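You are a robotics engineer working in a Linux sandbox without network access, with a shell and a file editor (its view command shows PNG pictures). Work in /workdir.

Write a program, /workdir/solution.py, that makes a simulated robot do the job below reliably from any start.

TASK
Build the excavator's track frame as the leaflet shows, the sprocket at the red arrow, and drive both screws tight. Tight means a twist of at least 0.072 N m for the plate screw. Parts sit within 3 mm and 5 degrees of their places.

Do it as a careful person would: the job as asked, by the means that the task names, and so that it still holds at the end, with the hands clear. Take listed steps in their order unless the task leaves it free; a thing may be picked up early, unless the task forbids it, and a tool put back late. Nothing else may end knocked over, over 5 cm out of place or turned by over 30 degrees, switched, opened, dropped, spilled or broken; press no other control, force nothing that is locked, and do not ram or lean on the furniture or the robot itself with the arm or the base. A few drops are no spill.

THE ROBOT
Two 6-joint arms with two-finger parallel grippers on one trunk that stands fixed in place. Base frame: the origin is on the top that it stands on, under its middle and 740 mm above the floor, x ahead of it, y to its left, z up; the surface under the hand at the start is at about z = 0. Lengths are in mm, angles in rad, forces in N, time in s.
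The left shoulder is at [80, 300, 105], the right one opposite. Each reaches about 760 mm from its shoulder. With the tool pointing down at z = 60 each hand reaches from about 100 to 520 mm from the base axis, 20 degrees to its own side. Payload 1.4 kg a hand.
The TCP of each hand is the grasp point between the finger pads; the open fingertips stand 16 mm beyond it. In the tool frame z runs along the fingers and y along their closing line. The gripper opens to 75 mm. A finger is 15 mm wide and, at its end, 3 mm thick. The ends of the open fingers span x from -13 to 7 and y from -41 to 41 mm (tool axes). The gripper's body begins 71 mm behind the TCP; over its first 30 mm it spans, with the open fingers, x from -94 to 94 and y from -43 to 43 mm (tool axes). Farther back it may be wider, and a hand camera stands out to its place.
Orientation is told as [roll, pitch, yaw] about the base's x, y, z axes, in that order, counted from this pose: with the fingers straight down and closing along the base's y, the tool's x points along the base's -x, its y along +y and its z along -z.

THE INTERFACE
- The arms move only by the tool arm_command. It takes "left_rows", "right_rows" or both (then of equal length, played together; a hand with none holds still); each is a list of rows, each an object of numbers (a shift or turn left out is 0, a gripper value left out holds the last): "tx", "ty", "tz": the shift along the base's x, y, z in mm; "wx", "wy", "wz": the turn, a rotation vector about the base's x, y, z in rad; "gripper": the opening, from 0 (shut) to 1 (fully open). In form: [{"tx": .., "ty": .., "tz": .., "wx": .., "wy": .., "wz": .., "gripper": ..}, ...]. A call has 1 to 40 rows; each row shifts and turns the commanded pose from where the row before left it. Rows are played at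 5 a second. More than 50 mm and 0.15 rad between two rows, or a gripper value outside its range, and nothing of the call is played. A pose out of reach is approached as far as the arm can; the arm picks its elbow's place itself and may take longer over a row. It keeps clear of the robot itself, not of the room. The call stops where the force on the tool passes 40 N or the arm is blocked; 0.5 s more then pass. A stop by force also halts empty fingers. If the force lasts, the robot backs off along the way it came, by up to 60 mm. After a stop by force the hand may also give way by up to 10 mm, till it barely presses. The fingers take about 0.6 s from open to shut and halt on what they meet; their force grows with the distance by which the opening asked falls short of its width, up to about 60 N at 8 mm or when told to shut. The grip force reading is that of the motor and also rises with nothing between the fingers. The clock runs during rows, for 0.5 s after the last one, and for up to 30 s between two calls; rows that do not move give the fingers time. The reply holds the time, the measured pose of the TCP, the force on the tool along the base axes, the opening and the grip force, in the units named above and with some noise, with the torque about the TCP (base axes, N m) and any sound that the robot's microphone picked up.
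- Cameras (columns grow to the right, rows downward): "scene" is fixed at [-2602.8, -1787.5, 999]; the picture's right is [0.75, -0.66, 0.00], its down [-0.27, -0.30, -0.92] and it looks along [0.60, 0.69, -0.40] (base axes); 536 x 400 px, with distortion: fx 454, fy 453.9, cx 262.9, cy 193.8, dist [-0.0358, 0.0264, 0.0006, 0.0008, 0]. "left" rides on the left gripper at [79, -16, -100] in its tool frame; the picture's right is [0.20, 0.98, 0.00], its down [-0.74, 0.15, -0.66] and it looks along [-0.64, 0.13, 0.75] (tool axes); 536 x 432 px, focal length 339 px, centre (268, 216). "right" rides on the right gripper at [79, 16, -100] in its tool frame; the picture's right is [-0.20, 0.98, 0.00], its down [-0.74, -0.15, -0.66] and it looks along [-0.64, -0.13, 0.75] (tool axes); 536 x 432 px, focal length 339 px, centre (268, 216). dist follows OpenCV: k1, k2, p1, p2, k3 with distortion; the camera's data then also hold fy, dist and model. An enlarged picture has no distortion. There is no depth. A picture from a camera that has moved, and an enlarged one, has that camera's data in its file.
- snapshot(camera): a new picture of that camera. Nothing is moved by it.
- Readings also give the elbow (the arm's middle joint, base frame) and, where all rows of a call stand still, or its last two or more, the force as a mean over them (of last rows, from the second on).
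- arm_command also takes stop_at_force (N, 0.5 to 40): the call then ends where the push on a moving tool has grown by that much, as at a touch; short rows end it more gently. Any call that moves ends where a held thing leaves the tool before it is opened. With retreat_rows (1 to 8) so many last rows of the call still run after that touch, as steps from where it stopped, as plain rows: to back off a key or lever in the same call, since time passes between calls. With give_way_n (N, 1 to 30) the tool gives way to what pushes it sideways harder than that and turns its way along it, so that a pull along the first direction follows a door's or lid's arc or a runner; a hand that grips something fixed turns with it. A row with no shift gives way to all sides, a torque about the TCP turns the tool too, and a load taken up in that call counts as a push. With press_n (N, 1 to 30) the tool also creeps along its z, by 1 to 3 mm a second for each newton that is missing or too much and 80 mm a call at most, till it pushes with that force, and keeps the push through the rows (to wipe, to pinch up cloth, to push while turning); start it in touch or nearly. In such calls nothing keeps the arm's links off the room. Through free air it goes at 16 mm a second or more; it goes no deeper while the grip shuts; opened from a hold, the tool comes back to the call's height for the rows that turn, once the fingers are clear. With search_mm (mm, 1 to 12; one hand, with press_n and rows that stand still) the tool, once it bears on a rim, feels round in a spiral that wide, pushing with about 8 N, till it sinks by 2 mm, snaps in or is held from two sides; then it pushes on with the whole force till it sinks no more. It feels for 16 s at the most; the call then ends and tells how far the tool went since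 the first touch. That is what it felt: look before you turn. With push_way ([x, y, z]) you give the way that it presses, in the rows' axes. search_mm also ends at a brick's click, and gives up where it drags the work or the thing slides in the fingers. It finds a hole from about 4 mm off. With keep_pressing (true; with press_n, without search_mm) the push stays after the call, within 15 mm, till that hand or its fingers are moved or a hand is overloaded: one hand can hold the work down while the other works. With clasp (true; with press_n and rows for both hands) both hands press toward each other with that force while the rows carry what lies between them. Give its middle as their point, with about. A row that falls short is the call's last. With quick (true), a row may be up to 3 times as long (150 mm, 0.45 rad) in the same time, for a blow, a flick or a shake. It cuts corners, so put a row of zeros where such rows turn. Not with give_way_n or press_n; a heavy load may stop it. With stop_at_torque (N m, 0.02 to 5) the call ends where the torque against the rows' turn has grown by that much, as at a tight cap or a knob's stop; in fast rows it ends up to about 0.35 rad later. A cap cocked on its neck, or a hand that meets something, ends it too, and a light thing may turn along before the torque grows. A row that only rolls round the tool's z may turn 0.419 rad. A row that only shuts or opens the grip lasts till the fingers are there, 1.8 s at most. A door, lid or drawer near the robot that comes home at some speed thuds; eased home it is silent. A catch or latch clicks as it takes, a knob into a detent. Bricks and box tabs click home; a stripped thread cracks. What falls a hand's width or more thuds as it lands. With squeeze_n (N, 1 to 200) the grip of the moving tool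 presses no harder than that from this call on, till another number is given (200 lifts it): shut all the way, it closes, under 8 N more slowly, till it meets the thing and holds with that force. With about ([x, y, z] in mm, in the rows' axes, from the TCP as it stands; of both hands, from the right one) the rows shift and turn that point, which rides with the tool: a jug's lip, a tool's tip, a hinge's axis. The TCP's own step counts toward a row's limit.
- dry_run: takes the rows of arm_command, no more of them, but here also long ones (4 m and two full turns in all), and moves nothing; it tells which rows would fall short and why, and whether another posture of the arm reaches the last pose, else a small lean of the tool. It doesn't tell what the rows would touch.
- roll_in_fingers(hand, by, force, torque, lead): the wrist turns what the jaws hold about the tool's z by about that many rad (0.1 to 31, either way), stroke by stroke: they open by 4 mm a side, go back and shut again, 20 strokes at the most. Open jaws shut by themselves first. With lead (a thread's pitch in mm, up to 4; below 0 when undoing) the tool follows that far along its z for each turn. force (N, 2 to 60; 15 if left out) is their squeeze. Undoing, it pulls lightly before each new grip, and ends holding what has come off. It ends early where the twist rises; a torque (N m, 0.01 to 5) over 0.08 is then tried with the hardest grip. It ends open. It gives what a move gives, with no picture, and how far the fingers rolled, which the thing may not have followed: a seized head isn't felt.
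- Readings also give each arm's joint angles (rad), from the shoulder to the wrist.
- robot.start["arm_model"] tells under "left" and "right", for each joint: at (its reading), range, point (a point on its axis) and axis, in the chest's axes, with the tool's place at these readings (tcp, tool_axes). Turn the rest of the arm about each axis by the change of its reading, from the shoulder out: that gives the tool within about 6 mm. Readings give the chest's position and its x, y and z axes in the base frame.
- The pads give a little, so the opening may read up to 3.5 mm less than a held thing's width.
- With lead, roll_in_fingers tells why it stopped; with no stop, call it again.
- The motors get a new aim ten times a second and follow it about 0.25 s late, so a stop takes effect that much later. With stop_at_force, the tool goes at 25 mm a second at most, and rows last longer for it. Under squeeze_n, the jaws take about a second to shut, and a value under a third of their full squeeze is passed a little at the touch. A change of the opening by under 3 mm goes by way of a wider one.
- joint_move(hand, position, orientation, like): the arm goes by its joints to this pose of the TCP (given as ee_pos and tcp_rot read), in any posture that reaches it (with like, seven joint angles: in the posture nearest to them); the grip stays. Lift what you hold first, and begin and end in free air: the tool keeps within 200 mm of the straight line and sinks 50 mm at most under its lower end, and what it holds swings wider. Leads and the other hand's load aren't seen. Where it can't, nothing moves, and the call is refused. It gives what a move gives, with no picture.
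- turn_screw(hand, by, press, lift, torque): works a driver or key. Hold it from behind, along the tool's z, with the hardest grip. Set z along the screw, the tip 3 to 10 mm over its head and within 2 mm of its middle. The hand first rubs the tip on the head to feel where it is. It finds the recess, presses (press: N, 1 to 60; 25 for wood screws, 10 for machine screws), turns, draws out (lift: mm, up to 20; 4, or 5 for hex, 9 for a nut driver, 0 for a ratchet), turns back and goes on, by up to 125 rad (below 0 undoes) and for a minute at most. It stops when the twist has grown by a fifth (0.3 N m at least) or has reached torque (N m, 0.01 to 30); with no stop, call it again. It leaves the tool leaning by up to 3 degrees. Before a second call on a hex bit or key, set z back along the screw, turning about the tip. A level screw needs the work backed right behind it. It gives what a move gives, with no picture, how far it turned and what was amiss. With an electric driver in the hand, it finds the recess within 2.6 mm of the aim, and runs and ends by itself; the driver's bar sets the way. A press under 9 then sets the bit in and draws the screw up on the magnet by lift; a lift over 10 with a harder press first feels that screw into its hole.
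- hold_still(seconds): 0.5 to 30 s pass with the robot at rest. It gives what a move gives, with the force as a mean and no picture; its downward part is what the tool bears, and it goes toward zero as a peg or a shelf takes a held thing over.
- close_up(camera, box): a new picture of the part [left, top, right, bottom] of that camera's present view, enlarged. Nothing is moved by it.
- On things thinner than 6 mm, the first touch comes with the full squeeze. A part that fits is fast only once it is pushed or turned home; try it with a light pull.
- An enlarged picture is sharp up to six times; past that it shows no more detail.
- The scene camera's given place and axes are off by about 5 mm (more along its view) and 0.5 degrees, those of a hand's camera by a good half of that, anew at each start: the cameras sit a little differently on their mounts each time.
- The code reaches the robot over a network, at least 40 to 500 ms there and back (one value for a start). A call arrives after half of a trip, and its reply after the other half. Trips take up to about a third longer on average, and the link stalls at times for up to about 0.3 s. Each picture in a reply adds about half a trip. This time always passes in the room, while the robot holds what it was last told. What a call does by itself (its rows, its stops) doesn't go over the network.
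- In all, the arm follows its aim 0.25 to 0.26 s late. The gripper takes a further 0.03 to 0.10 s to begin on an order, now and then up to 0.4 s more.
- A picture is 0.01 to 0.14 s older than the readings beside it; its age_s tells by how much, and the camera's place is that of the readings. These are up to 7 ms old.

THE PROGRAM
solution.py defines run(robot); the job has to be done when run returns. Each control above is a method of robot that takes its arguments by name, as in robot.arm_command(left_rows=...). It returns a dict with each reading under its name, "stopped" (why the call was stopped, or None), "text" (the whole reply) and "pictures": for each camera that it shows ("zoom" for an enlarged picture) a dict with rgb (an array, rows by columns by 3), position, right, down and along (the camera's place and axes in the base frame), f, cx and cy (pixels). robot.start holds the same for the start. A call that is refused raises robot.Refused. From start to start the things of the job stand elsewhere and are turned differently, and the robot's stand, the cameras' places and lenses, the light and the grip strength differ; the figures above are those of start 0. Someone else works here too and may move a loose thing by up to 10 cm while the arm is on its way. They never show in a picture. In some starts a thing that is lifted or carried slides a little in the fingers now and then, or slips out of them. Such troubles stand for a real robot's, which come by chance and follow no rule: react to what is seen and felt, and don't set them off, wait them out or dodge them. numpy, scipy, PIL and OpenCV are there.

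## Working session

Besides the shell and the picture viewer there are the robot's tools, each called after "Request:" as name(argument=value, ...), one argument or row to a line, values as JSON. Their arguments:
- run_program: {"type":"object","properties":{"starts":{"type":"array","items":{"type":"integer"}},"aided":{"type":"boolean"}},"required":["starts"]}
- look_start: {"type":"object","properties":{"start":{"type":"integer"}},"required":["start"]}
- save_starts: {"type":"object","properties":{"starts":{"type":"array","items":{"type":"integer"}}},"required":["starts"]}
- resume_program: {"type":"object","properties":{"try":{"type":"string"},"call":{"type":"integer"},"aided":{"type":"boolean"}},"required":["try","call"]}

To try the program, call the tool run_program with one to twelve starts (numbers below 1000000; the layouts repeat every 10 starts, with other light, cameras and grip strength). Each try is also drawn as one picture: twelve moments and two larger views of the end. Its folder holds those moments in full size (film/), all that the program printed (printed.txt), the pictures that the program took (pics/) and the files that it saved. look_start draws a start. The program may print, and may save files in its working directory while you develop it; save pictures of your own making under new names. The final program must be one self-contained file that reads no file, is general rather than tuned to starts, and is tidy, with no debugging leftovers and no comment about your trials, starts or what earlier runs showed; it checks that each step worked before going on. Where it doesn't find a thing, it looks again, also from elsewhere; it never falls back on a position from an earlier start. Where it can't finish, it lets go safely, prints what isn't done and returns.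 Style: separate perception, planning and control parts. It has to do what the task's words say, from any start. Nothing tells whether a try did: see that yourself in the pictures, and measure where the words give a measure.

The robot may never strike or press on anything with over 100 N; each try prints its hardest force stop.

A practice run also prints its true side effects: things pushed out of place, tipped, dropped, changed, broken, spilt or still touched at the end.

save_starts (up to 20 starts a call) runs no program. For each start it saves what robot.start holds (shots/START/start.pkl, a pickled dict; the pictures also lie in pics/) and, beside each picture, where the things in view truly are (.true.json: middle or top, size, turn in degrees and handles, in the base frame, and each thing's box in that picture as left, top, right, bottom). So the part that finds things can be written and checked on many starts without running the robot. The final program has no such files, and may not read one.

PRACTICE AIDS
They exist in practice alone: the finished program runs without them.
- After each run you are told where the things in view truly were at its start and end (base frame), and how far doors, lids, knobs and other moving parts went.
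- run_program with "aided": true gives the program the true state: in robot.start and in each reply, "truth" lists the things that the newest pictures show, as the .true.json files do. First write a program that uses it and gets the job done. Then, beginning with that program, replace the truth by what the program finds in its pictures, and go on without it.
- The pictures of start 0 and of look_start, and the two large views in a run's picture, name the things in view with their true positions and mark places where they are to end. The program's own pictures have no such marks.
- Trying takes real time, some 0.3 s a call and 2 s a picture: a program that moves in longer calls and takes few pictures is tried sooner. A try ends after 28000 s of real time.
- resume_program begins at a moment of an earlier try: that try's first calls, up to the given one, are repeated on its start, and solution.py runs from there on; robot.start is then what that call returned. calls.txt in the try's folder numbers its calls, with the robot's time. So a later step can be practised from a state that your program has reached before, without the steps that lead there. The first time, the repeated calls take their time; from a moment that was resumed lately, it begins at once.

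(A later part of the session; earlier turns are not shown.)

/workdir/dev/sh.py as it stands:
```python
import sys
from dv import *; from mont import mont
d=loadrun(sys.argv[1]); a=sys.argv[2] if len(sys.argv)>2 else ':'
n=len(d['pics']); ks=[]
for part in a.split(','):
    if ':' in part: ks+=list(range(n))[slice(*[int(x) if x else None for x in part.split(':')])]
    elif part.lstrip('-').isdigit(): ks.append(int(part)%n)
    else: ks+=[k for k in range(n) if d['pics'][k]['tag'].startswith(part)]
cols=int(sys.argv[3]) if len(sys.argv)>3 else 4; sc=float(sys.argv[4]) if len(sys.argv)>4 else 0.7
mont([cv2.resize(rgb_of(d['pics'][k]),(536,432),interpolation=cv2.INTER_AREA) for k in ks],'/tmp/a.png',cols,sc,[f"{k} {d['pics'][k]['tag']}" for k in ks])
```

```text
  ! right 1725.2 stopped in row 2 (right hand): the torque grew by the amount asked; the commanded pose is now the measured one ['stopped in row 2 (right hand): the torque grew by the amount asked; the commanded pose is now the measured one']
    twirl stop True twist -0.11 opening 7.3
[241][242]    fit_lying side plate [ 163.5 -119.2   30.1] lean 0.8 yaw 177.8 share 0.76 n 106
    fit_on_pin plate screw off [ 0.   0.2 -1.2] lean 1.3 share 0.81 n 70
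  ! right 1736.7 stopped in row 3 (right hand): the torque grew by the amount asked; the commanded pose is now the measured one ['stopped in row 3 (right hand): the torque grew by the amount asked; the commanded pose is now the measured one']
    twirl stop True twist -0.03 opening 7.3
[243][244]    fit_lying side plate [ 163.6 -119.2   29.9] lean 0.8 yaw 177.8 share 0.73 n 102
    fit_on_pin plate screw off [ 0.   0.2 -1.2] lean 1.5 share 0.80 n 69
== 16 trying screw 1 once more call 1474 sim 1744.2 real 2351
    plan_stroke 3.30
[245]    fit_lying side plate [ 163.8 -119.5   29.8] lean 0.7 yaw 177.7 share 0.85 n 164
[246][247]    fit_lying side plate [ 164.6 -119.6   29.9] lean 0.5 yaw 177.6 share 0.80 n 160
    fit_on_pin plate screw off [ 0.1  0.3 -1. ] lean 1.5 share 0.81 n 70
  ! right 1762.5 stopped in row 3 (right hand): the torque grew by the amount asked; the commanded pose is now the measured one ['stopped in row 3 (right hand): the torque grew by the amount asked; the commanded pose is now the measured one']
    twirl stop True twist -0.07 opening 7.9
[248][249]    fit_lying side plate [ 163.3 -119.3   29.6] lean 0.4 yaw 177.8 share 0.82 n 165
    fit_on_pin plate screw off [ 0.1  0.3 -1. ] lean 1.5 share 0.78 n 67
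  ! right 1773.7 stopped in row 4 (right hand): the torque grew by the amount asked; the commanded pose is now the measured one ['stopped in row 4 (right hand): the torque grew by the amount asked; the commanded pose is now the measured one']
    twirl stop True twist -0.07 opening 7.3
[250][251]    fit_lying side plate [ 164.2 -119.7   29.5] lean 0.3 yaw 177.6 share 0.81 n 163
    fit_on_pin plate screw off [ 0.1  0.3 -1. ] lean 1.5 share 0.74 n 64
UNDONE [] sim 1790.0 real 2398

start 44: the program ran to its end; ended at 1643 s after 1407 calls; force stops 0; side effects: none; picture: runs/049_start44/film.png
truly, at the start (base frame, mm): track frame middle [286.0, -125.0, 18.0], turned -86.0 degrees; idler wheel middle [160.0, -406.0, 10.0], turned -133.0 degrees; track roller middle [502.0, 137.0, 12.0], turned 169.0 degrees; track roller middle [373.0, -136.0, 12.0], turned 15.0 degrees; side plate middle [445.0, -31.0, 16.0], turned -89.0 degrees; plate screw middle [502.0, -187.0, 8.0], turned -64.0 degrees; plate screw middle [370.0, -253.0, 8.0], turned 21.0 degrees; screw block middle [430.0, -295.0, 10.0], turned -90.0 degrees; way bar (green end pushed in: it drives in; red: o middle [422.0, -425.0, 108.0], slid to 5.0 (shut -5.0, open 5.0); electric cross screwdriver middle [427.0, -427.0, 159.0], turned -109.0 degrees; electric cross screwdriver shaft middle [427.0, -427.0, 55.0], turned to -0.0 degrees (shut 0.0, open 360.0); tool block middle [414.0, -467.0, 35.0], turned -109.0 degrees; cross screwdriver middle [401.0, -506.0, 101.0], turned -109.0 degrees; box of track bolts middle [700.0, 383.0, 29.0], turned -89.0 degrees; box of shims middle [708.0, 247.0, 25.0], turned -88.0 degrees; track frame leaflet middle [647.0, -58.0, 133.0],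 turned -88.0 degrees
truly, at the end (base frame, mm): track frame middle [290.0, -122.0, 18.0], turned -85.0 degrees; idler wheel middle [297.0, -244.0, 18.0], turned -149.0 degrees; track roller middle [274.0, -192.0, 17.0], turned 138.0 degrees; carrier roller middle [305.0, -51.0, 17.0], turned -163.0 degrees; side plate middle [290.0, -122.0, 31.0], turned -85.0 degrees; plate screw middle [297.0, -91.0, 29.0], turned 21.0 degrees; cross screwdriver middle [401.0, -506.0, 101.0], turned -109.0 degrees; electric cross screwdriver middle [427.0, -427.0, 159.0], turned -109.0 degrees; way bar (green end pushed in: it drives in; red: o middle [422.0, -425.0, 108.0], slid to 5.0 (shut -5.0, open 5.0); electric cross screwdriver shaft middle [427.0, -427.0, 55.0], turned to -0.0 degrees (shut 0.0, open 360.0); tool block middle [414.0, -467.0, 35.0], turned -109.0 degrees; screw block middle [430.0, -295.0, 10.0], turned -90.0 degrees
truly, parts that move: way bar (green end pushed in: it drives in; red: o slides from -5 (shut) to 5 (open) mm: 5 at the start, 5 to 5 on the way, 5 at the end; electric cross screwdriver shaft turns from 0 (shut) to 360 (open) degrees: -0 at the start, -0 to -0 on the way, -0 at the end
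0.0 yaw -85.1 share 0.88 n 114
    fit_on_pin plate screw off [-0.1  0.1 -0.6] lean 1.4 share 0.85 n 73
    twirl stop False twist 0.14 opening 7.8
[221][222]    fit_lying side plate [ 290.8 -120.1   29.5] lean 0.1 yaw -85.1 share 0.89 n 118
    fit_on_pin plate screw off [-0.2  0.1 -0.9] lean 1.3 share 0.90 n 77
  ! right 1588.1 stopped in row 3 (right hand): the torque grew by the amount asked; the commanded pose is now the measured one ['stopped in row 3 (right hand): the torque grew by the amount asked; the commanded pose is now the measured one']
    twirl stop True twist -0.07 opening 7.6
[223][224]    fit_lying side plate [ 291.1 -120.3   29.4] lean 0.2 yaw -85.1 share 0.89 n 118
    fit_on_pin plate screw off [-0.1  0.2 -0.9] lean 1.4 share 0.91 n 78
  ! right 1596.2 stopped in row 3 (right hand): the torque grew by the amount asked; the commanded pose is now the measured one ['stopped in row 3 (right hand): the torque grew by the amount asked; the commanded pose is now the measured one']
    twirl stop True twist -0.1 opening 7.3
[225][226]    fit_lying side plate [ 291.2 -120.8   29.7] lean 0.2 yaw -85.1 share 0.90 n 119
    fit_on_pin plate screw off [-0.2  0.2 -0.9] lean 1.3 share 0.86 n 74
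== 16 trying screw 1 once more call 1369 sim 1602.4 real 2333
    plan_stroke 3.30
[227]    fit_lying side plate [ 290.8 -119.6   29.7] lean 0.2 yaw -84.9 share 0.93 n 123
[228][229]    fit_lying side plate [ 291.4 -120.5   29.2] lean 0.3 yaw -85.1 share 0.87 n 125
    fit_on_pin plate screw off [-0.3  0.2 -0.9] lean 1.4 share 0.93 n 80
  ! right 1615.2 stopped in row 3 (right hand): the torque grew by the amount asked; the commanded pose is now the measured one ['stopped in row 3 (right hand): the torque grew by the amount asked; the commanded pose is now the measured one']
    twirl stop True twist -0.11 opening 7.6
[230][231]    fit_lying side plate [ 290.7 -119.1   29.7] lean 0.3 yaw -84.9 share 0.87 n 132
    fit_on_pin plate screw off [-0.2  0.1 -0.7] lean 1.2 share 0.87 n 75
  ! right 1626.3 stopped in row 3 (right hand): the torque grew by the amount asked; the commanded pose is now the measured one ['stopped in row 3 (right hand): the torque grew by the amount asked; the commanded pose is now the measured one']
    twirl stop True twist -0.04 opening 7.3
[232][233]    fit_lying side plate [ 290.9 -119.1   29.1] lean 0.3 yaw -85.0 share 0.87 n 128
    fit_on_pin plate screw off [-0.3  0.2 -0.8] lean 1.2 share 0.87 n 75
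UNDONE [] sim 1643.4 real 2382

start 45: the program ran to its end; ended at 1356 s after 1547 calls; force stops 0; side effects: none; picture: runs/049_start45/film.png
truly, at the start (base frame, mm): track frame middle [35.0, -124.0, 18.0], turned 175.0 degrees; side plate middle [265.0, -63.0, 16.0], turned -93.0 degrees; plate screw middle [348.0, -279.0, 8.0], turned 124.0 degrees; plate screw middle [355.0, -380.0, 8.0], turned 179.0 degrees; track frame leaflet middle [499.0, -153.0, 133.0], turned -96.0 degrees; screw block middle [280.0, -295.0, 10.0], turned -90.0 degrees; box of shims middle [558.0, 247.0, 25.0], turned -88.0 degrees; box of track bolts middle [550.0, 383.0, 29.0], turned -89.0 degrees; electric cross screwdriver middle [207.0, -445.0, 159.0], turned -65.0 degrees; tool block middle [225.0, -482.0, 35.0], turned -65.0 degrees; cross screwdriver middle [243.0, -520.0, 101.0], turned -65.0 degrees
truly, at the end (base frame, mm): track frame middle [35.0, -124.0, 18.0], turned 175.0 degrees; axle bush middle [-86.0, -111.0, 17.0], turned 62.0 degrees; axle bush middle [157.0, -133.0, 17.0], turned 84.0 degrees; idler wheel middle [-86.0, -111.0, 18.0], turned -119.0 degrees; track roller middle [-32.0, -97.0, 17.0], turned 84.0 degrees; carrier roller middle [103.0, -151.0, 17.0], turned 163.0 degrees; carrier roller middle [-36.0, -139.0, 17.0], turned -78.0 degrees; side plate middle [72.0, -114.0, 33.0], turned -132.0 degrees; plate screw middle [348.0, -279.0, 8.0], turned 124.0 degrees; plate screw middle [355.0, -380.0, 8.0], turned 179.0 degrees; electric cross screwdriver middle [209.0, -443.0, 159.0], turned -65.0 degrees; cross screwdriver middle [243.0, -520.0, 101.0], turned -65.0 degrees; tool block middle [225.0, -482.0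, 35.0], turned -65.0 degrees; screw block middle [280.0, -295.0, 10.0], turned -90.0 degrees; box of track bolts middle [550.0, 383.0, 29.0], turned -89.0 degrees
truly, parts that move: way bar (green end pushed in: it drives in; red: o slides from -5 (shut) to 5 (open) mm: 5 at the start, 5 to 5 on the way, 5 at the end; electric cross screwdriver shaft turns from 0 (shut) to 360 (open) degrees: -0 at the start, -0 to -0 on the way, -0 at the end
 carrier roller moved [ 0.  0. -0.] lean 0.1 share 0.91 n 97
[209]    fit_lying track frame [  34.1 -122.4   -0.2] lean 0.3 yaw 174.8 share 0.97 n 138
    lower left 0.2 miss [ 0.9  0.6 -0.2] F 1.8
    lower left -0.1 miss [0.7 0.5 0.1] F 0.9
[210][211]    fit_lying track frame [  34.2 -122.5    0. ] lean 0.1 yaw 174.9 share 0.99 n 196
    fit_on_pin carrier roller off [ 0.4 -0.1  0.8] lean 0.2 share 0.90 n 145
== 11 laying the side plate on call 1322 sim 1122.3 real 1356
    plan_plate_hold [-46.   0.  14.] 0
[212]    fit_lying side plate [264.  -62.6  14.3] lean 0.1 yaw -93.3 share 0.93 n 181
[213]    fit_lying side plate [263.4 -62.1  13.9] lean 0.0 yaw -93.2 share 0.93 n 181
    lower left -0.7 miss [-0.2  0.4  0.7] F -0.3
    grip opening 55.6
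[214][215]    fit_lying track frame [  34.2 -122.5    0. ] lean 0.0 yaw 174.9 share 0.00 n 0
Setback in laying the side plate on: the track frame isn't where it was
  ! right 1160.0 None ['the right upper arm leant on something, up to 9 N']
  ! right 1161.8 stopped in row 5 (right hand): the held thing left the tool; the commanded pose is now the measured one ['the right upper arm leant on something, up to 11 N', 'stopped in row 5 (right hand): the held thing left the tool; the commanded pose is now the measured one']
[216]    find_again [  34.6 -122.4    0. ] lean 0.0 yaw 175.1
[217]Setback in laying the side plate on: the side plate isn't seen between the fingers
[218]    find_again [  34.  -122.9    0. ] lean 0.0 yaw 175.2
[219][220][221][222]Setback in laying the side plate on: the side plate isn't to be seen
[223]    find_again [  32.9 -122.9    0. ] lean 0.0 yaw 175.3
[224][225][226][227]Setback in laying the side plate on: the side plate isn't to be seen
[228]    find_again [  33.8 -122.7    0. ] lean 0.0 yaw 175.1
[229][230][231][232]Setback in laying the side plate on: the side plate isn't to be seen
[233]    find_again [  33.1 -122.9    0. ] lean 0.0 yaw 175.2
[234][235][236][237]Setback in laying the side plate on: the side plate isn't to be seen
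[238]    find_again [  33.6 -122.7    0. ] lean 0.0 yaw 175.3
[239][240][241][242]Setback in laying the side plate on: the side plate isn't to be seen
[243]    find_again [  33.5 -122.6    0. ] lean 0.0 yaw 175.3
[244][245][246][247]Setback in laying the side plate on: the side plate isn't to be seen
UNDONE ['laying the side plate on', 'setting screw 1', 'setting screw 2', 'driving screw 1', 'driving screw 2', 'trying screw 1 once more'] sim 1356.0 real 1601

start 46: the program ran to its end; ended at 1729 s after 1753 calls; force stops 0; side effects: none; picture: runs/049_start46/film.png
truly, at the start (base frame, mm): track frame middle [218.0, -154.0, 18.0], turned 162.0 degrees; axle bush middle [442.0, 271.0, 12.0], turned 84.0 degrees; idler wheel middle [404.0, -470.0, 10.0], turned -37.0 degrees; side plate middle [409.0, -37.0, 16.0], turned -93.0 degrees; plate screw middle [430.0, -268.0, 20.0], turned -98.0 degrees; plate screw middle [477.0, -241.0, 8.0], turned 90.0 degrees; screw block middle [428.0, -288.0, 10.0], turned -98.0 degrees; way bar (green end pushed in: it drives in; red: o middle [549.0, -359.0, 108.0], slid to 5.0 (shut -5.0, open 5.0); electric cross screwdriver middle [553.0, -360.0, 159.0], turned -108.0 degrees; electric cross screwdriver shaft middle [554.0, -360.0, 55.0], turned to -0.0 degrees (shut 0.0, open 360.0); cross screwdriver middle [529.0, -440.0, 101.0], turned -108.0 degrees; tool block middle [541.0, -400.0, 35.0], turned -108.0 degrees; box of shims middle [708.0, 297.0, 25.0], turned -88.0 degrees; box of track bolts middle [700.0, 433.0, 29.0], turned -89.0 degrees; track frame leaflet middle [662.0, -30.0, 133.0], turned -88.0 degrees
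truly, at the end (base frame, mm): track frame middle [220.0, -149.0, 18.0], turned 159.0 degrees; axle bush middle [106.0, -104.0, 17.0], turned 13.0 degrees; drive sprocket middle [335.0, -190.0, 18.0], turned -83.0 degrees; idler wheel middle [106.0, -104.0, 18.0], turned -179.0 degrees; track roller middle [206.0, -121.0, 17.0], turned -56.0 degrees; track roller middle [163.0, -105.0, 17.0], turned 47.0 degrees; track roller middle [292.0, -154.0, 17.0], turned 119.0 degrees; track roller middle [248.0, -138.0, 17.0], turned 3.0 degrees; carrier roller middle [147.0, -144.0, 17.0], turned 24.0 degrees; side plate middle [220.0, -149.0, 31.0], turned 159.0 degrees; plate screw middle [244.0, -169.0, 29.0], turned 97.0 degrees; cross screwdriver middle [529.0, -440.0, 101.0], turned -108.0 degrees; electric cross screwdriver middle [553.0, -360.0, 159.0], turned -108.0 degrees; screw block middle [428.0, -289.0, 10.0], turned -98.0 degrees; tool block middle [541.0, -400.0, 35.0], turned -108.0 degrees
truly, parts that move: way bar (green end pushed in: it drives in; red: o slides from -5 (shut) to 5 (open) mm: 5 at the start, 5 to 5 on the way, 5 at the end; electric cross screwdriver shaft turns from 0 (shut) to 360 (open) degrees: -0 at the start, -0 to -0 on the way, -0 at the end
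 yaw 159.9 share 0.80 n 111
    fit_on_pin plate screw off [-0.2  0.1 -0.8] lean 1.7 share 0.71 n 61
    twirl stop False twist 0.05 opening 7.4
[286][287]    fit_lying side plate [ 219.4 -148.    30.2] lean 1.3 yaw 159.8 share 0.81 n 113
    fit_on_pin plate screw off [-0.2  0.  -0.7] lean 1.3 share 0.78 n 67
  ! right 1672.3 stopped in row 21 (right hand): the torque grew by the amount asked; the commanded pose is now the measured one ['stopped in row 21 (right hand): the torque grew by the amount asked; the commanded pose is now the measured one']
    twirl stop True twist -0.04 opening 7.5
[288][289]    fit_lying side plate [ 219.6 -147.7   29.8] lean 1.0 yaw 159.7 share 0.80 n 114
    fit_on_pin plate screw off [-0.3  0.1 -0.9] lean 1.4 share 0.77 n 66
  ! right 1686.4 stopped in row 5 (right hand): the torque grew by the amount asked; the commanded pose is now the measured one ['stopped in row 5 (right hand): the torque grew by the amount asked; the commanded pose is now the measured one']
    twirl stop True twist -0.05 opening 7.8
[290][291]    fit_lying side plate [ 220.1 -148.    29.8] lean 0.7 yaw 159.4 share 0.81 n 114
    fit_on_pin plate screw off [-0.3  0.  -0.7] lean 1.2 share 0.76 n 65
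== 16 trying screw 1 once more call 1689 sim 1692.6 real 2407
    plan_stroke 3.30
[292]    fit_lying side plate [ 219.7 -147.9   29.7] lean 0.6 yaw 159.4 share 0.86 n 156
[293][294]    fit_lying side plate [ 219.6 -147.9   29.5] lean 0.4 yaw 159.3 share 0.78 n 155
    fit_on_pin plate screw off [-0.3  0.1 -0.8] lean 1.3 share 0.84 n 72
  ! right 1706.4 stopped in row 3 (right hand): the torque grew by the amount asked; the commanded pose is now the measured one ['stopped in row 3 (right hand): the torque grew by the amount asked; the commanded pose is now the measured one']
    twirl stop True twist -0.07 opening 7.7
[295][296]    fit_lying side plate [ 219.8 -148.3   29.8] lean 0.3 yaw 159.3 share 0.84 n 166
    fit_on_pin plate screw off [-0.3  0.2 -0.8] lean 1.5 share 0.77 n 66
  ! right 1715.0 stopped in row 3 (right hand): the torque grew by the amount asked; the commanded pose is now the measured one ['stopped in row 3 (right hand): the torque grew by the amount asked; the commanded pose is now the measured one']
    twirl stop True twist -0.13 opening 7.7
[297][298]    fit_lying side plate [ 220.3 -148.1   29.7] lean 0.3 yaw 159.4 share 0.83 n 165
    fit_on_pin plate screw off [-0.2  0.1 -0.6] lean 1.2 share 0.81 n 70
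UNDONE [] sim 1729.3 real 2449

start 47: the program ran to its end; ended at 1455 s after 1490 calls; force stops 0; side effects: none; picture: runs/049_start47/film.png
truly, at the start (base frame, mm): track frame middle [287.0, -234.0, 18.0], turned -104.0 degrees; idler wheel middle [140.0, -491.0, 10.0], turned -134.0 degrees; carrier roller middle [374.0, -203.0, 12.0], turned 67.0 degrees; side plate middle [427.0, -185.0, 16.0], turned -90.0 degrees; plate screw middle [482.0, -304.0, 8.0], turned 100.0 degrees; plate screw middle [502.0, -330.0, 8.0], turned -45.0 degrees; screw block middle [430.0, -395.0, 10.0], turned -90.0 degrees; plate rest middle [427.0, -185.0, 7.0], turned -90.0 degrees; track frame leaflet middle [668.0, -263.0, 133.0], turned -92.0 degrees; electric cross screwdriver middle [498.0, -555.0, 159.0], turned -112.0 degrees; box of track bolts middle [700.0, 283.0, 29.0], turned -89.0 degrees; tool block middle [483.0, -595.0, 35.0], turned -112.0 degrees; cross screwdriver middle [467.0, -633.0, 101.0], turned -112.0 degrees; box of shims middle [708.0, 147.0, 25.0], turned -88.0 degrees
truly, at the end (base frame, mm): track frame middle [290.0, -234.0, 18.0], turned -104.0 degrees; idler wheel middle [258.0, -352.0, 18.0], turned -159.0 degrees; carrier roller middle [327.0, -171.0, 17.0], turned 41.0 degrees; side plate middle [290.0, -234.0, 31.0], turned -104.0 degrees; plate screw middle [307.0, -207.0, 29.0], turned 151.0 degrees; electric cross screwdriver middle [498.0, -555.0, 159.0], turned -112.0 degrees; way bar (green end pushed in: it drives in; red: o middle [493.0, -554.0, 108.0], slid to 5.0 (shut -5.0, open 5.0); cross screwdriver middle [467.0, -633.0, 101.0], turned -112.0 degrees; screw block middle [430.0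, -395.0, 10.0], turned -90.0 degrees; electric cross screwdriver shaft middle [498.0, -555.0, 55.0], turned to -0.0 degrees (shut 0.0, open 360.0); tool block middle [483.0, -595.0, 35.0], turned -112.0 degrees; plate rest middle [428.0, -185.0, 7.0], turned -90.0 degrees
truly, parts that move: way bar (green end pushed in: it drives in; red: o slides from -5 (shut) to 5 (open) mm: 5 at the start, 5 to 5 on the way, 5 at the end; electric cross screwdriver shaft turns from 0 (shut) to 360 (open) degrees: -0 at the start, -0 to -0 on the way, -0 at the end
3.9 share 0.88 n 129
    fit_on_pin plate screw off [-0.1  0.3  0.2] lean 1.7 share 0.78 n 69
    twirl stop False twist 0.04 opening 7.8
[230][231]    fit_lying side plate [ 289.5 -233.5   29.9] lean 0.1 yaw -104.0 share 0.88 n 133
    fit_on_pin plate screw off [-0.2  0.4 -0.2] lean 1.5 share 0.78 n 67
  ! right 1401.5 stopped in row 20 (right hand): the torque grew by the amount asked; the commanded pose is now the measured one ['stopped in row 20 (right hand): the torque grew by the amount asked; the commanded pose is now the measured one']
    twirl stop True twist -0.03 opening 7.8
[232][233]    fit_lying side plate [ 289.6 -233.3   29.9] lean 0.2 yaw -103.9 share 0.86 n 127
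    fit_on_pin plate screw off [-0.2  0.3 -0.7] lean 1.6 share 0.74 n 64
  ! right 1414.0 stopped in row 5 (right hand): the torque grew by the amount asked; the commanded pose is now the measured one ['stopped in row 5 (right hand): the torque grew by the amount asked; the commanded pose is now the measured one']
    twirl stop True twist -0.06 opening 7.6
[234][235]    fit_lying side plate [ 289.6 -233.4   29.8] lean 0.3 yaw -104.0 share 0.88 n 134
    fit_on_pin plate screw off [-0.1  0.2 -0.5] lean 1.8 share 0.77 n 66
== 16 trying screw 1 once more call 1437 sim 1420.1 real 2227
    plan_stroke 3.30
[236]    fit_lying side plate [ 289.5 -233.6   29.4] lean 0.2 yaw -104.0 share 0.93 n 131
[237][238]    fit_lying side plate [ 289.6 -232.7   29.8] lean 0.3 yaw -103.8 share 0.87 n 141
    fit_on_pin plate screw off [-0.3  0.3 -0.9] lean 1.9 share 0.80 n 69
  ! right 1431.9 stopped in row 2 (right hand): the torque grew by the amount asked; the commanded pose is now the measured one ['stopped in row 2 (right hand): the torque grew by the amount asked; the commanded pose is now the measured one']
    twirl stop True twist -0.16 opening 7.8
[239][240]    fit_lying side plate [ 289.5 -233.2   29.8] lean 0.3 yaw -103.9 share 0.88 n 142
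    fit_on_pin plate screw off [-0.2  0.3 -0.7] lean 1.8 share 0.77 n 66
  ! right 1441.7 stopped in row 2 (right hand): the torque grew by the amount asked; the commanded pose is now the measured one ['stopped in row 2 (right hand): the torque grew by the amount asked; the commanded pose is now the measured one']
    twirl stop True twist -0.18 opening 7.8
[241][242]    fit_lying side plate [ 290.  -233.7   29.5] lean 0.3 yaw -104.0 share 0.88 n 145
    fit_on_pin plate screw off [-0.2  0.3 -0.7] lean 2.0 share 0.74 n 64
UNDONE [] sim 1455.4 real 2272

start 48: the program ran to its end; ended at 1617 s after 1363 calls; force stops 0; side effects: none; picture: runs/049_start48/film.png
truly, at the start (base frame, mm): track frame middle [327.0, -184.0, 18.0], turned 134.0 degrees; idler wheel middle [224.0, -236.0, 10.0], turned -29.0 degrees; track roller middle [577.0, -385.0, 12.0], turned -164.0 degrees; track roller middle [522.0, -367.0, 12.0], turned 62.0 degrees; side plate middle [338.0, -10.0, 16.0], turned -45.0 degrees; plate screw middle [395.0, -164.0, 8.0], turned 152.0 degrees; plate screw middle [472.0, -248.0, 8.0], turned 40.0 degrees; box of shims middle [326.0, 393.0, 25.0], turned -43.0 degrees; screw block middle [513.0, -187.0, 10.0], turned -45.0 degrees; box of track bolts middle [225.0, 483.0, 29.0], turned -44.0 degrees; way bar (green end pushed in: it drives in; red: o middle [649.0, -253.0, 108.0], slid to 5.0 (shut -5.0, open 5.0); electric cross screwdriver middle [652.0, -250.0, 159.0], turned -46.0 degrees; electric cross screwdriver shaft middle [653.0, -249.0, 55.0], turned to -0.0 degrees (shut 0.0, open 360.0); tool block middle [682.0, -279.0, 35.0], turned -46.0 degrees; cross screwdriver middle [711.0, -309.0, 101.0],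 turned -46.0 degrees; track frame leaflet middle [510.0, 48.0, 133.0], turned -51.0 degrees
truly, at the end (base frame, mm): track frame middle [328.0, -182.0, 18.0], turned 133.0 degrees; drive sprocket middle [412.0, -270.0, 18.0], turned 114.0 degrees; side plate middle [328.0, -182.0, 31.0], turned 133.0 degrees; plate screw middle [342.0, -211.0, 29.0], turned 106.0 degrees; box of track bolts middle [225.0, 483.0, 29.0], turned -44.0 degrees; box of shims middle [326.0, 393.0, 25.0], turned -43.0 degrees
truly, parts that move: way bar (green end pushed in: it drives in; red: o slides from -5 (shut) to 5 (open) mm: 5 at the start, 5 to 5 on the way, 5 at the end; electric cross screwdriver shaft turns from 0 (shut) to 360 (open) degrees: -0 at the start, -0 to -0 on the way, -0 at the end
 yaw 132.8 share 0.83 n 111
    fit_on_pin plate screw off [-0.   0.2 -0.6] lean 1.7 share 0.71 n 61
    twirl stop False twist 0.06 opening 7.6
[215][216]    fit_lying side plate [ 327.9 -184.1   30.9] lean 1.1 yaw 132.1 share 0.77 n 100
    fit_on_pin plate screw off [-0.1  0.1 -2. ] lean 1.6 share 0.71 n 60
  ! right 1559.3 stopped in row 22 (right hand): the torque grew by the amount asked; the commanded pose is now the measured one ['stopped in row 22 (right hand): the torque grew by the amount asked; the commanded pose is now the measured one']
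    twirl stop True twist -0.08 opening 7.3
[217][218]    fit_lying side plate [ 327.6 -182.6   30.5] lean 1.3 yaw 132.8 share 0.81 n 109
    fit_on_pin plate screw off [ 0.   0.2 -1.9] lean 1.6 share 0.79 n 66
  ! right 1575.5 stopped in row 3 (right hand): the torque grew by the amount asked; the commanded pose is now the measured one ['stopped in row 3 (right hand): the torque grew by the amount asked; the commanded pose is now the measured one']
    twirl stop True twist -0.08 opening 7.5
[219][220]    fit_lying side plate [ 328.  -182.6   30.4] lean 1.3 yaw 132.5 share 0.80 n 103
    fit_on_pin plate screw off [-0.2  0.1 -1.4] lean 1.5 share 0.73 n 61
== 16 trying screw 1 once more call 1331 sim 1581.7 real 2391
    plan_stroke 3.30
[221]    fit_lying side plate [ 328.3 -184.    30. ] lean 1.1 yaw 132.5 share 0.85 n 138
[222][223]    fit_lying side plate [ 328.8 -184.5   29.4] lean 0.7 yaw 132.5 share 0.84 n 151
    fit_on_pin plate screw off [ 0.   0.3 -0.9] lean 1.7 share 0.73 n 63
  ! right 1590.5 stopped in row 2 (right hand): the torque grew by the amount asked; the commanded pose is now the measured one ['stopped in row 2 (right hand): the torque grew by the amount asked; the commanded pose is now the measured one']
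    twirl stop True twist -0.11 opening 7.6
[224][225]    fit_lying side plate [ 328.4 -183.7   29.8] lean 0.5 yaw 132.7 share 0.83 n 152
    fit_on_pin plate screw off [ 0.1  0.3 -0.9] lean 1.5 share 0.72 n 62
  ! right 1601.1 stopped in row 4 (right hand): the torque grew by the amount asked; the commanded pose is now the measured one ['stopped in row 4 (right hand): the torque grew by the amount asked; the commanded pose is now the measured one']
    twirl stop True twist -0.01 opening 7.6
[226][227]    fit_lying side plate [ 328.5 -184.1   29.5] lean 0.2 yaw 132.6 share 0.87 n 158
    fit_on_pin plate screw off [ 0.   0.3 -0.8] lean 1.5 share 0.77 n 66
UNDONE [] sim 1616.7 real 2430

start 49: the program ran to its end; ended at 2009 s after 1904 calls; force stops 0; side effects: none; picture: runs/049_start49/film.png
truly, at the start (base frame, mm): track frame middle [272.0, -118.0, 18.0], turned 125.0 degrees; idler wheel middle [240.0, -368.0, 10.0], turned 5.0 degrees; track roller middle [381.0, -311.0, 12.0], turned 87.0 degrees; carrier roller middle [526.0, -351.0, 12.0], turned -80.0 degrees; side plate middle [371.0, 8.0, 16.0], turned -47.0 degrees; plate screw middle [539.0, -103.0, 8.0], turned 75.0 degrees; box of shims middle [326.0, 393.0, 25.0], turned -43.0 degrees; screw block middle [513.0, -187.0, 10.0], turned -45.0 degrees; way bar (green end pushed in: it drives in; red: o middle [645.0, -298.0, 108.0], slid to 5.0 (shut -5.0, open 5.0); electric cross screwdriver middle [646.0, -293.0, 159.0], turned -15.0 degrees; box of track bolts middle [225.0, 483.0, 29.0], turned -44.0 degrees; electric cross screwdriver shaft middle [646.0, -293.0, 55.0], turned to -0.0 degrees (shut 0.0, open 360.0); tool block middle [687.0, -303.0, 35.0],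 turned -15.0 degrees; track frame leaflet middle [524.0, 92.0, 133.0], turned -43.0 degrees; cross screwdriver middle [727.0, -314.0, 101.0], turned -15.0 degrees; plate rest middle [371.0, 8.0, 7.0], turned -47.0 degrees
truly, at the end (base frame, mm): track frame middle [272.0, -117.0, 18.0], turned 124.0 degrees; drive sprocket middle [343.0, -216.0, 18.0], turned -57.0 degrees; idler wheel middle [205.0, -15.0, 18.0], turned 133.0 degrees; track roller middle [250.0, -48.0, 17.0], turned 40.0 degrees; track roller middle [276.0, -86.0, 17.0], turned -179.0 degrees; track roller middle [302.0, -124.0, 17.0], turned -169.0 degrees; track roller middle [329.0, -162.0, 17.0], turned 1.0 degrees; carrier roller middle [294.0, -187.0, 17.0], turned -43.0 degrees; side plate middle [273.0, -117.0, 31.0], turned 124.0 degrees; plate screw middle [281.0, -147.0, 29.0], turned 56.0 degrees; box of track bolts middle [225.0, 483.0, 29.0], turned -44.0 degrees; box of shims middle [326.0, 393.0, 25.0], turned -43.0 degrees
truly, parts that move: way bar (green end pushed in: it drives in; red: o slides from -5 (shut) to 5 (open) mm: 5 at the start, 5 to 5 on the way, 5 at the end; electric cross screwdriver shaft turns from 0 (shut) to 360 (open) degrees: -0 at the start, -0 to -0 on the way, -0 at the end
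1 yaw 124.6 share 0.87 n 123
    fit_on_pin plate screw off [-0.4  0.1  0.1] lean 1.3 share 0.81 n 71
    twirl stop False twist 0.06 opening 7.3
[270][271]    fit_lying side plate [ 272.  -116.    29.4] lean 0.1 yaw 124.7 share 0.87 n 124
    fit_on_pin plate screw off [-0.4  0.  -0.3] lean 1.4 share 0.80 n 69
  ! right 1953.6 stopped in row 19 (right hand): the torque grew by the amount asked; the commanded pose is now the measured one ['stopped in row 19 (right hand): the torque grew by the amount asked; the commanded pose is now the measured one']
    twirl stop True twist -0.08 opening 7.3
[272][273]    fit_lying side plate [ 272.1 -115.9   29.1] lean 0.1 yaw 124.5 share 0.90 n 128
    fit_on_pin plate screw off [-0.3  0.1 -0.6] lean 1.5 share 0.81 n 70
  ! right 1967.4 stopped in row 4 (right hand): the torque grew by the amount asked; the commanded pose is now the measured one ['stopped in row 4 (right hand): the torque grew by the amount asked; the commanded pose is now the measured one']
    twirl stop True twist 0.02 opening 7.7
[274][275]    fit_lying side plate [ 272.8 -116.7   29.3] lean 0.2 yaw 124.4 share 0.88 n 123
    fit_on_pin plate screw off [-0.3  0.  -0.6] lean 1.3 share 0.85 n 73
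== 16 trying screw 1 once more call 1874 sim 1974.2 real 2873
    plan_stroke 3.30
[276]    fit_lying side plate [ 272.  -116.2   29.5] lean 0.2 yaw 124.5 share 0.85 n 110
[277][278]    fit_lying side plate [ 272.3 -116.3   29.3] lean 0.1 yaw 124.5 share 0.78 n 118
    fit_on_pin plate screw off [-0.2  0.2 -0.5] lean 1.3 share 0.80 n 69
  ! right 1983.1 stopped in row 2 (right hand): the torque grew by the amount asked; the commanded pose is now the measured one ['stopped in row 2 (right hand): the torque grew by the amount asked; the commanded pose is now the measured one']
    twirl stop True twist -0.08 opening 7.3
[279][280]    fit_lying side plate [ 272.8 -116.7   29.4] lean 0.1 yaw 124.4 share 0.79 n 119
    fit_on_pin plate screw off [-0.2  0.2 -0.6] lean 1.4 share 0.79 n 68
  ! right 1993.3 stopped in row 3 (right hand): the torque grew by the amount asked; the commanded pose is now the measured one ['stopped in row 3 (right hand): the torque grew by the amount asked; the commanded pose is now the measured one']
    twirl stop True twist -0.07 opening 7.7
[281][282]    fit_lying side plate [ 273.3 -117.5   29.5] lean 0.2 yaw 124.3 share 0.79 n 120
    fit_on_pin plate screw off [-0.2  0.2 -0.4] lean 1.4 share 0.83 n 71
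UNDONE [] sim 2009.2 real 2911

start 50: the program ran to its end; ended at 1495 s after 1520 calls; force stops 0; side effects: none; picture: runs/049_start50/film.png
truly, at the start (base frame, mm): track frame middle [248.0, -177.0, 18.0], turned -95.0 degrees; idler wheel middle [312.0, -535.0, 10.0], turned -172.0 degrees; side plate middle [435.0, -186.0, 16.0], turned -93.0 degrees; plate screw middle [510.0, -309.0, 8.0], turned 112.0 degrees; plate screw middle [495.0, -361.0, 8.0], turned 136.0 degrees; screw block middle [430.0, -395.0, 10.0], turned -90.0 degrees; plate rest middle [435.0, -186.0, 7.0], turned -93.0 degrees; track frame leaflet middle [638.0, -263.0, 133.0], turned -92.0 degrees; electric cross screwdriver middle [470.0, -529.0, 159.0], turned -93.0 degrees; tool block middle [468.0, -571.0, 35.0], turned -93.0 degrees; box of track bolts middle [700.0, 283.0, 29.0], turned -89.0 degrees; cross screwdriver middle [466.0, -612.0, 101.0], turned -93.0 degrees; box of shims middle [708.0, 147.0, 25.0], turned -88.0 degrees
truly, at the end (base frame, mm): track frame middle [251.0, -176.0, 18.0], turned -95.0 degrees; idler wheel middle [239.0, -297.0, 18.0], turned -39.0 degrees; carrier roller middle [278.0, -108.0, 17.0], turned 104.0 degrees; side plate middle [251.0, -176.0, 31.0], turned -95.0 degrees; plate screw middle [264.0, -147.0, 29.0], turned -136.0 degrees; electric cross screwdriver middle [470.0, -529.0, 159.0], turned -93.0 degrees; way bar (green end pushed in: it drives in; red: o middle [465.0, -529.0, 108.0], slid to 5.0 (shut -5.0, open 5.0); cross screwdriver middle [466.0, -612.0, 101.0], turned -93.0 degrees; electric cross screwdriver shaft middle [470.0, -529.0, 55.0], turned to -0.0 degrees (shut 0.0, open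 360.0); screw block middle [430.0, -395.0, 10.0], turned -90.0 degrees; tool block middle [468.0, -571.0, 35.0], turned -93.0 degrees; plate rest middle [435.0, -186.0, 7.0], turned -93.0 degrees
truly, parts that move: way bar (green end pushed in: it drives in; red: o slides from -5 (shut) to 5 (open) mm: 5 at the start, 5 to 5 on the way, 5 at the end; electric cross screwdriver shaft turns from 0 (shut) to 360 (open) degrees: -0 at the start, -0 to -0 on the way, -0 at the end
0.2 yaw -95.0 share 0.86 n 124
    fit_on_pin plate screw off [0.  0.3 0.1] lean 1.6 share 0.86 n 76
    twirl stop False twist 0.06 opening 7.7
[223][224]    fit_lying side plate [ 250.6 -175.5   29.5] lean 0.2 yaw -94.7 share 0.90 n 131
    fit_on_pin plate screw off [-0.   0.4 -0.4] lean 1.7 share 0.87 n 75
  ! right 1435.2 stopped in row 22 (right hand): the torque grew by the amount asked; the commanded pose is now the measured one ['stopped in row 22 (right hand): the torque grew by the amount asked; the commanded pose is now the measured one']
    twirl stop True twist -0.07 opening 7.7
[225][226]    fit_lying side plate [ 250.4 -175.5   29.1] lean 0.2 yaw -94.7 share 0.92 n 132
    fit_on_pin plate screw off [ 0.1  0.3 -0.5] lean 1.8 share 0.88 n 76
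  ! right 1453.7 stopped in row 6 (right hand): the torque grew by the amount asked; the commanded pose is now the measured one ['stopped in row 6 (right hand): the torque grew by the amount asked; the commanded pose is now the measured one']
    twirl stop True twist -0.06 opening 7.8
[227][228]    fit_lying side plate [ 250.7 -176.2   29. ] lean 0.2 yaw -95.0 share 0.91 n 132
    fit_on_pin plate screw off [ 0.1  0.4 -0.5] lean 1.5 share 0.83 n 71
== 16 trying screw 1 once more call 1459 sim 1459.3 real 2320
    plan_stroke 3.30
[229]    fit_lying side plate [ 250.8 -176.1   28.9] lean 0.3 yaw -95.0 share 0.94 n 139
[230][231]    fit_lying side plate [ 250.8 -175.9   29.2] lean 0.2 yaw -95.0 share 0.90 n 149
    fit_on_pin plate screw off [-0.1  0.3 -0.6] lean 1.5 share 0.90 n 77
  ! right 1471.4 stopped in row 2 (right hand): the torque grew by the amount asked; the commanded pose is now the measured one ['stopped in row 2 (right hand): the torque grew by the amount asked; the commanded pose is now the measured one']
    twirl stop True twist -0.11 opening 7.6
[232][233]    fit_lying side plate [ 250.7 -175.2   29.4] lean 0.2 yaw -94.8 share 0.90 n 151
    fit_on_pin plate screw off [-0.1  0.3 -0.7] lean 1.6 share 0.87 n 75
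  ! right 1481.0 stopped in row 3 (right hand): the torque grew by the amount asked; the commanded pose is now the measured one ['stopped in row 3 (right hand): the torque grew by the amount asked; the commanded pose is now the measured one']
    twirl stop True twist -0.11 opening 7.8
[234][235]    fit_lying side plate [ 250.9 -175.5   29.1] lean 0.2 yaw -94.9 share 0.91 n 153
    fit_on_pin plate screw off [-0.1  0.3 -0.7] lean 1.6 share 0.87 n 75
UNDONE [] sim 1494.9 real 2363
```

```bash
cd /workdir/runs; grep -H "Setback\|leant\|sound\|heard" 049_*/printed.txt | grep -v "^049_start45" | cut -c1-220; echo; sed -n '/== 8 /,/== 9 /p' 049_start45/printed.txt | cut -c1-260; sed -n '/== 11 /,$p' 049_start45/printed.txt | cut -c1-200 | head -14
```

```text
049_start41/printed.txt:Setback in fitting part 7 (track roller): the track roller isn't where it was seen
049_start43/printed.txt:Setback in fitting part 6 (track roller): the track roller isn't where it was seen
049_start43/printed.txt:Setback in fitting part 6 (track roller): the right arm stopped: stopped in row 7 (right hand): the held thing left the tool; the commanded pose is now the measured one
049_start46/printed.txt:Setback in fitting part 3 (drive sprocket): the track frame isn't where it was
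049_start49/printed.txt:Setback in fitting part 6 (track roller): the right arm stopped: stopped in row 7 (right hand): the held thing left the tool; the commanded pose is now the measured one
049_start50/printed.txt:Setback in fitting part 3 (drive sprocket): the drive sprocket isn't where it was seen

== 8 fitting part 8 (track roller) call 934 sim 847.5 real 981
    shoving_route none
    route RELAY -16 right [ 109. -393.   11.] lies False pick q [-1.29 -0.38  2.54  1.14  1.15 -1.02] yaw -12 gap -3 merit -20+15 tilt 0.42 put q [1.26 0.34 1.85 0.66 1.26 0.12] gap 20 at [111.  78.  25.]
[173]    fit_lying track roller [ 111.1 -392.5   -0.7] lean 0.4 yaw 0.1 share 0.93 n 128
[174]    fit_lying track roller [ 111.1 -391.9   -0.2] lean 0.6 yaw 0.1 share 0.96 n 134
    lower left -0.3 miss [-1.4  0.   0.3] F 3.3
    grip opening 22.8
    lower left 0.2 miss [ 0.  -0.3 -0.2] F -0.4
[175][176]    identify none at [-221.   58.   10.]
[177]    identify none at [ 219. -400.   10.]
[178]    identify none at [ 278. -303.   10.]
[179]    identify none at [ 278. -255.   10.]
[180]    identify none at [ 382. -315.   10.]
[181]    identify none at [-207.  101.   10.]
[182]    identify none at [411. -28.  10.]
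[183][184]    identify none at [642. 120.  10.]
[185]    identify track roller [107.   83.   -0.1] lean 0.1 yaw -0.0 ev 0.92
[186]    identify none at [ 288. -247.   10.]
[187]    identify none at [ 176. -107.   10.]
    route DIRECT 18 right [107.  83.  11.] lies False pick q [ 1.4   0.66  1.34  1.19  1.54 -0.01] yaw 83 gap 25 merit 20+17 tilt 0.00 put q [ 2.13 -0.14  2.34  0.99  1.54 -1.4 ] gap 11 at [-33. -97.  31.]
[188]    fit_lying track roller [108.1  83.3  -0.6] lean 0.2 yaw -0.1 share 0.92 n 118
[189]    fit_lying track roller [108.6  83.2  -0.5] lean 0.1 yaw -0.1 share 0.89 n 115
    lower left -0.3 miss [0.5 0.4 0.3] F 0.3
    grip opening 23.2
[190]    fit_held track roller moved [2.1 0.  1. ] lean 0.2 share 0.90 n 99
[191]    fit_lying track frame [  34.1 -122.6    0. ] lean 0.2 yaw 175.0 share 0.89 n 135
[192]    fit_held track roller moved [ 0.   0.  -0.1] lean 0.3 share 0.94 n 103
[193]    fit_lying track frame [  33.8 -122.9   -0.8] lean 0.2 yaw 174.9 share 0.88 n 110
    lower left 0.2 miss [ 0.7  0.5 -0.2] F 1.6
    lower left 0.3 miss [ 0.3  0.1 -0.3] F 0.3
[194][195]    fit_lying track frame [  33.5 -123.1   -0.6] lean 0.3 yaw 175.0 share 0.77 n 144
    fit_on_pin track roller off [0.4 0.6 1.1] lean 0.1 share 0.86 n 110
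== 9 fitting part 9 (carrier roller) call 1176 sim 1015.2 real 1224
== 11 laying the side plate on call 1322 sim 1122.3 real 1356
    plan_plate_hold [-46.   0.  14.] 0
[212]    fit_lying side plate [264.  -62.6  14.3] lean 0.1 yaw -93.3 share 0.93 n 181
[213]    fit_lying side plate [263.4 -62.1  13.9] lean 0.0 yaw -93.2 share 0.93 n 181
    lower left -0.7 miss [-0.2  0.4  0.7] F -0.3
    grip opening 55.6
[214][215]    fit_lying track frame [  34.2 -122.5    0. ] lean 0.0 yaw 174.9 share 0.00 n 0
Setback in laying the side plate on: the track frame isn't where it was
  ! right 1160.0 None ['the right upper arm leant on something, up to 9 N']
  ! right 1161.8 stopped in row 5 (right hand): the held thing left the tool; the commanded pose is now the measured one ['the right upper arm leant on something, up to 11 N', 'stopped in row 5 (right
[216]    find_again [  34.6 -122.4    0. ] lean 0.0 yaw 175.1
[217]Setback in laying the side plate on: the side plate isn't seen between the fingers
[218]    find_again [  34.  -122.9    0. ] lean 0.0 yaw 175.2
[219][220][221][222]Setback in laying the side plate on: the side plate isn't to be seen
```

```bash
cd /workdir/dev; python sh.py 049_start45 212:224 4 0.7
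```

```text
(no output)
```

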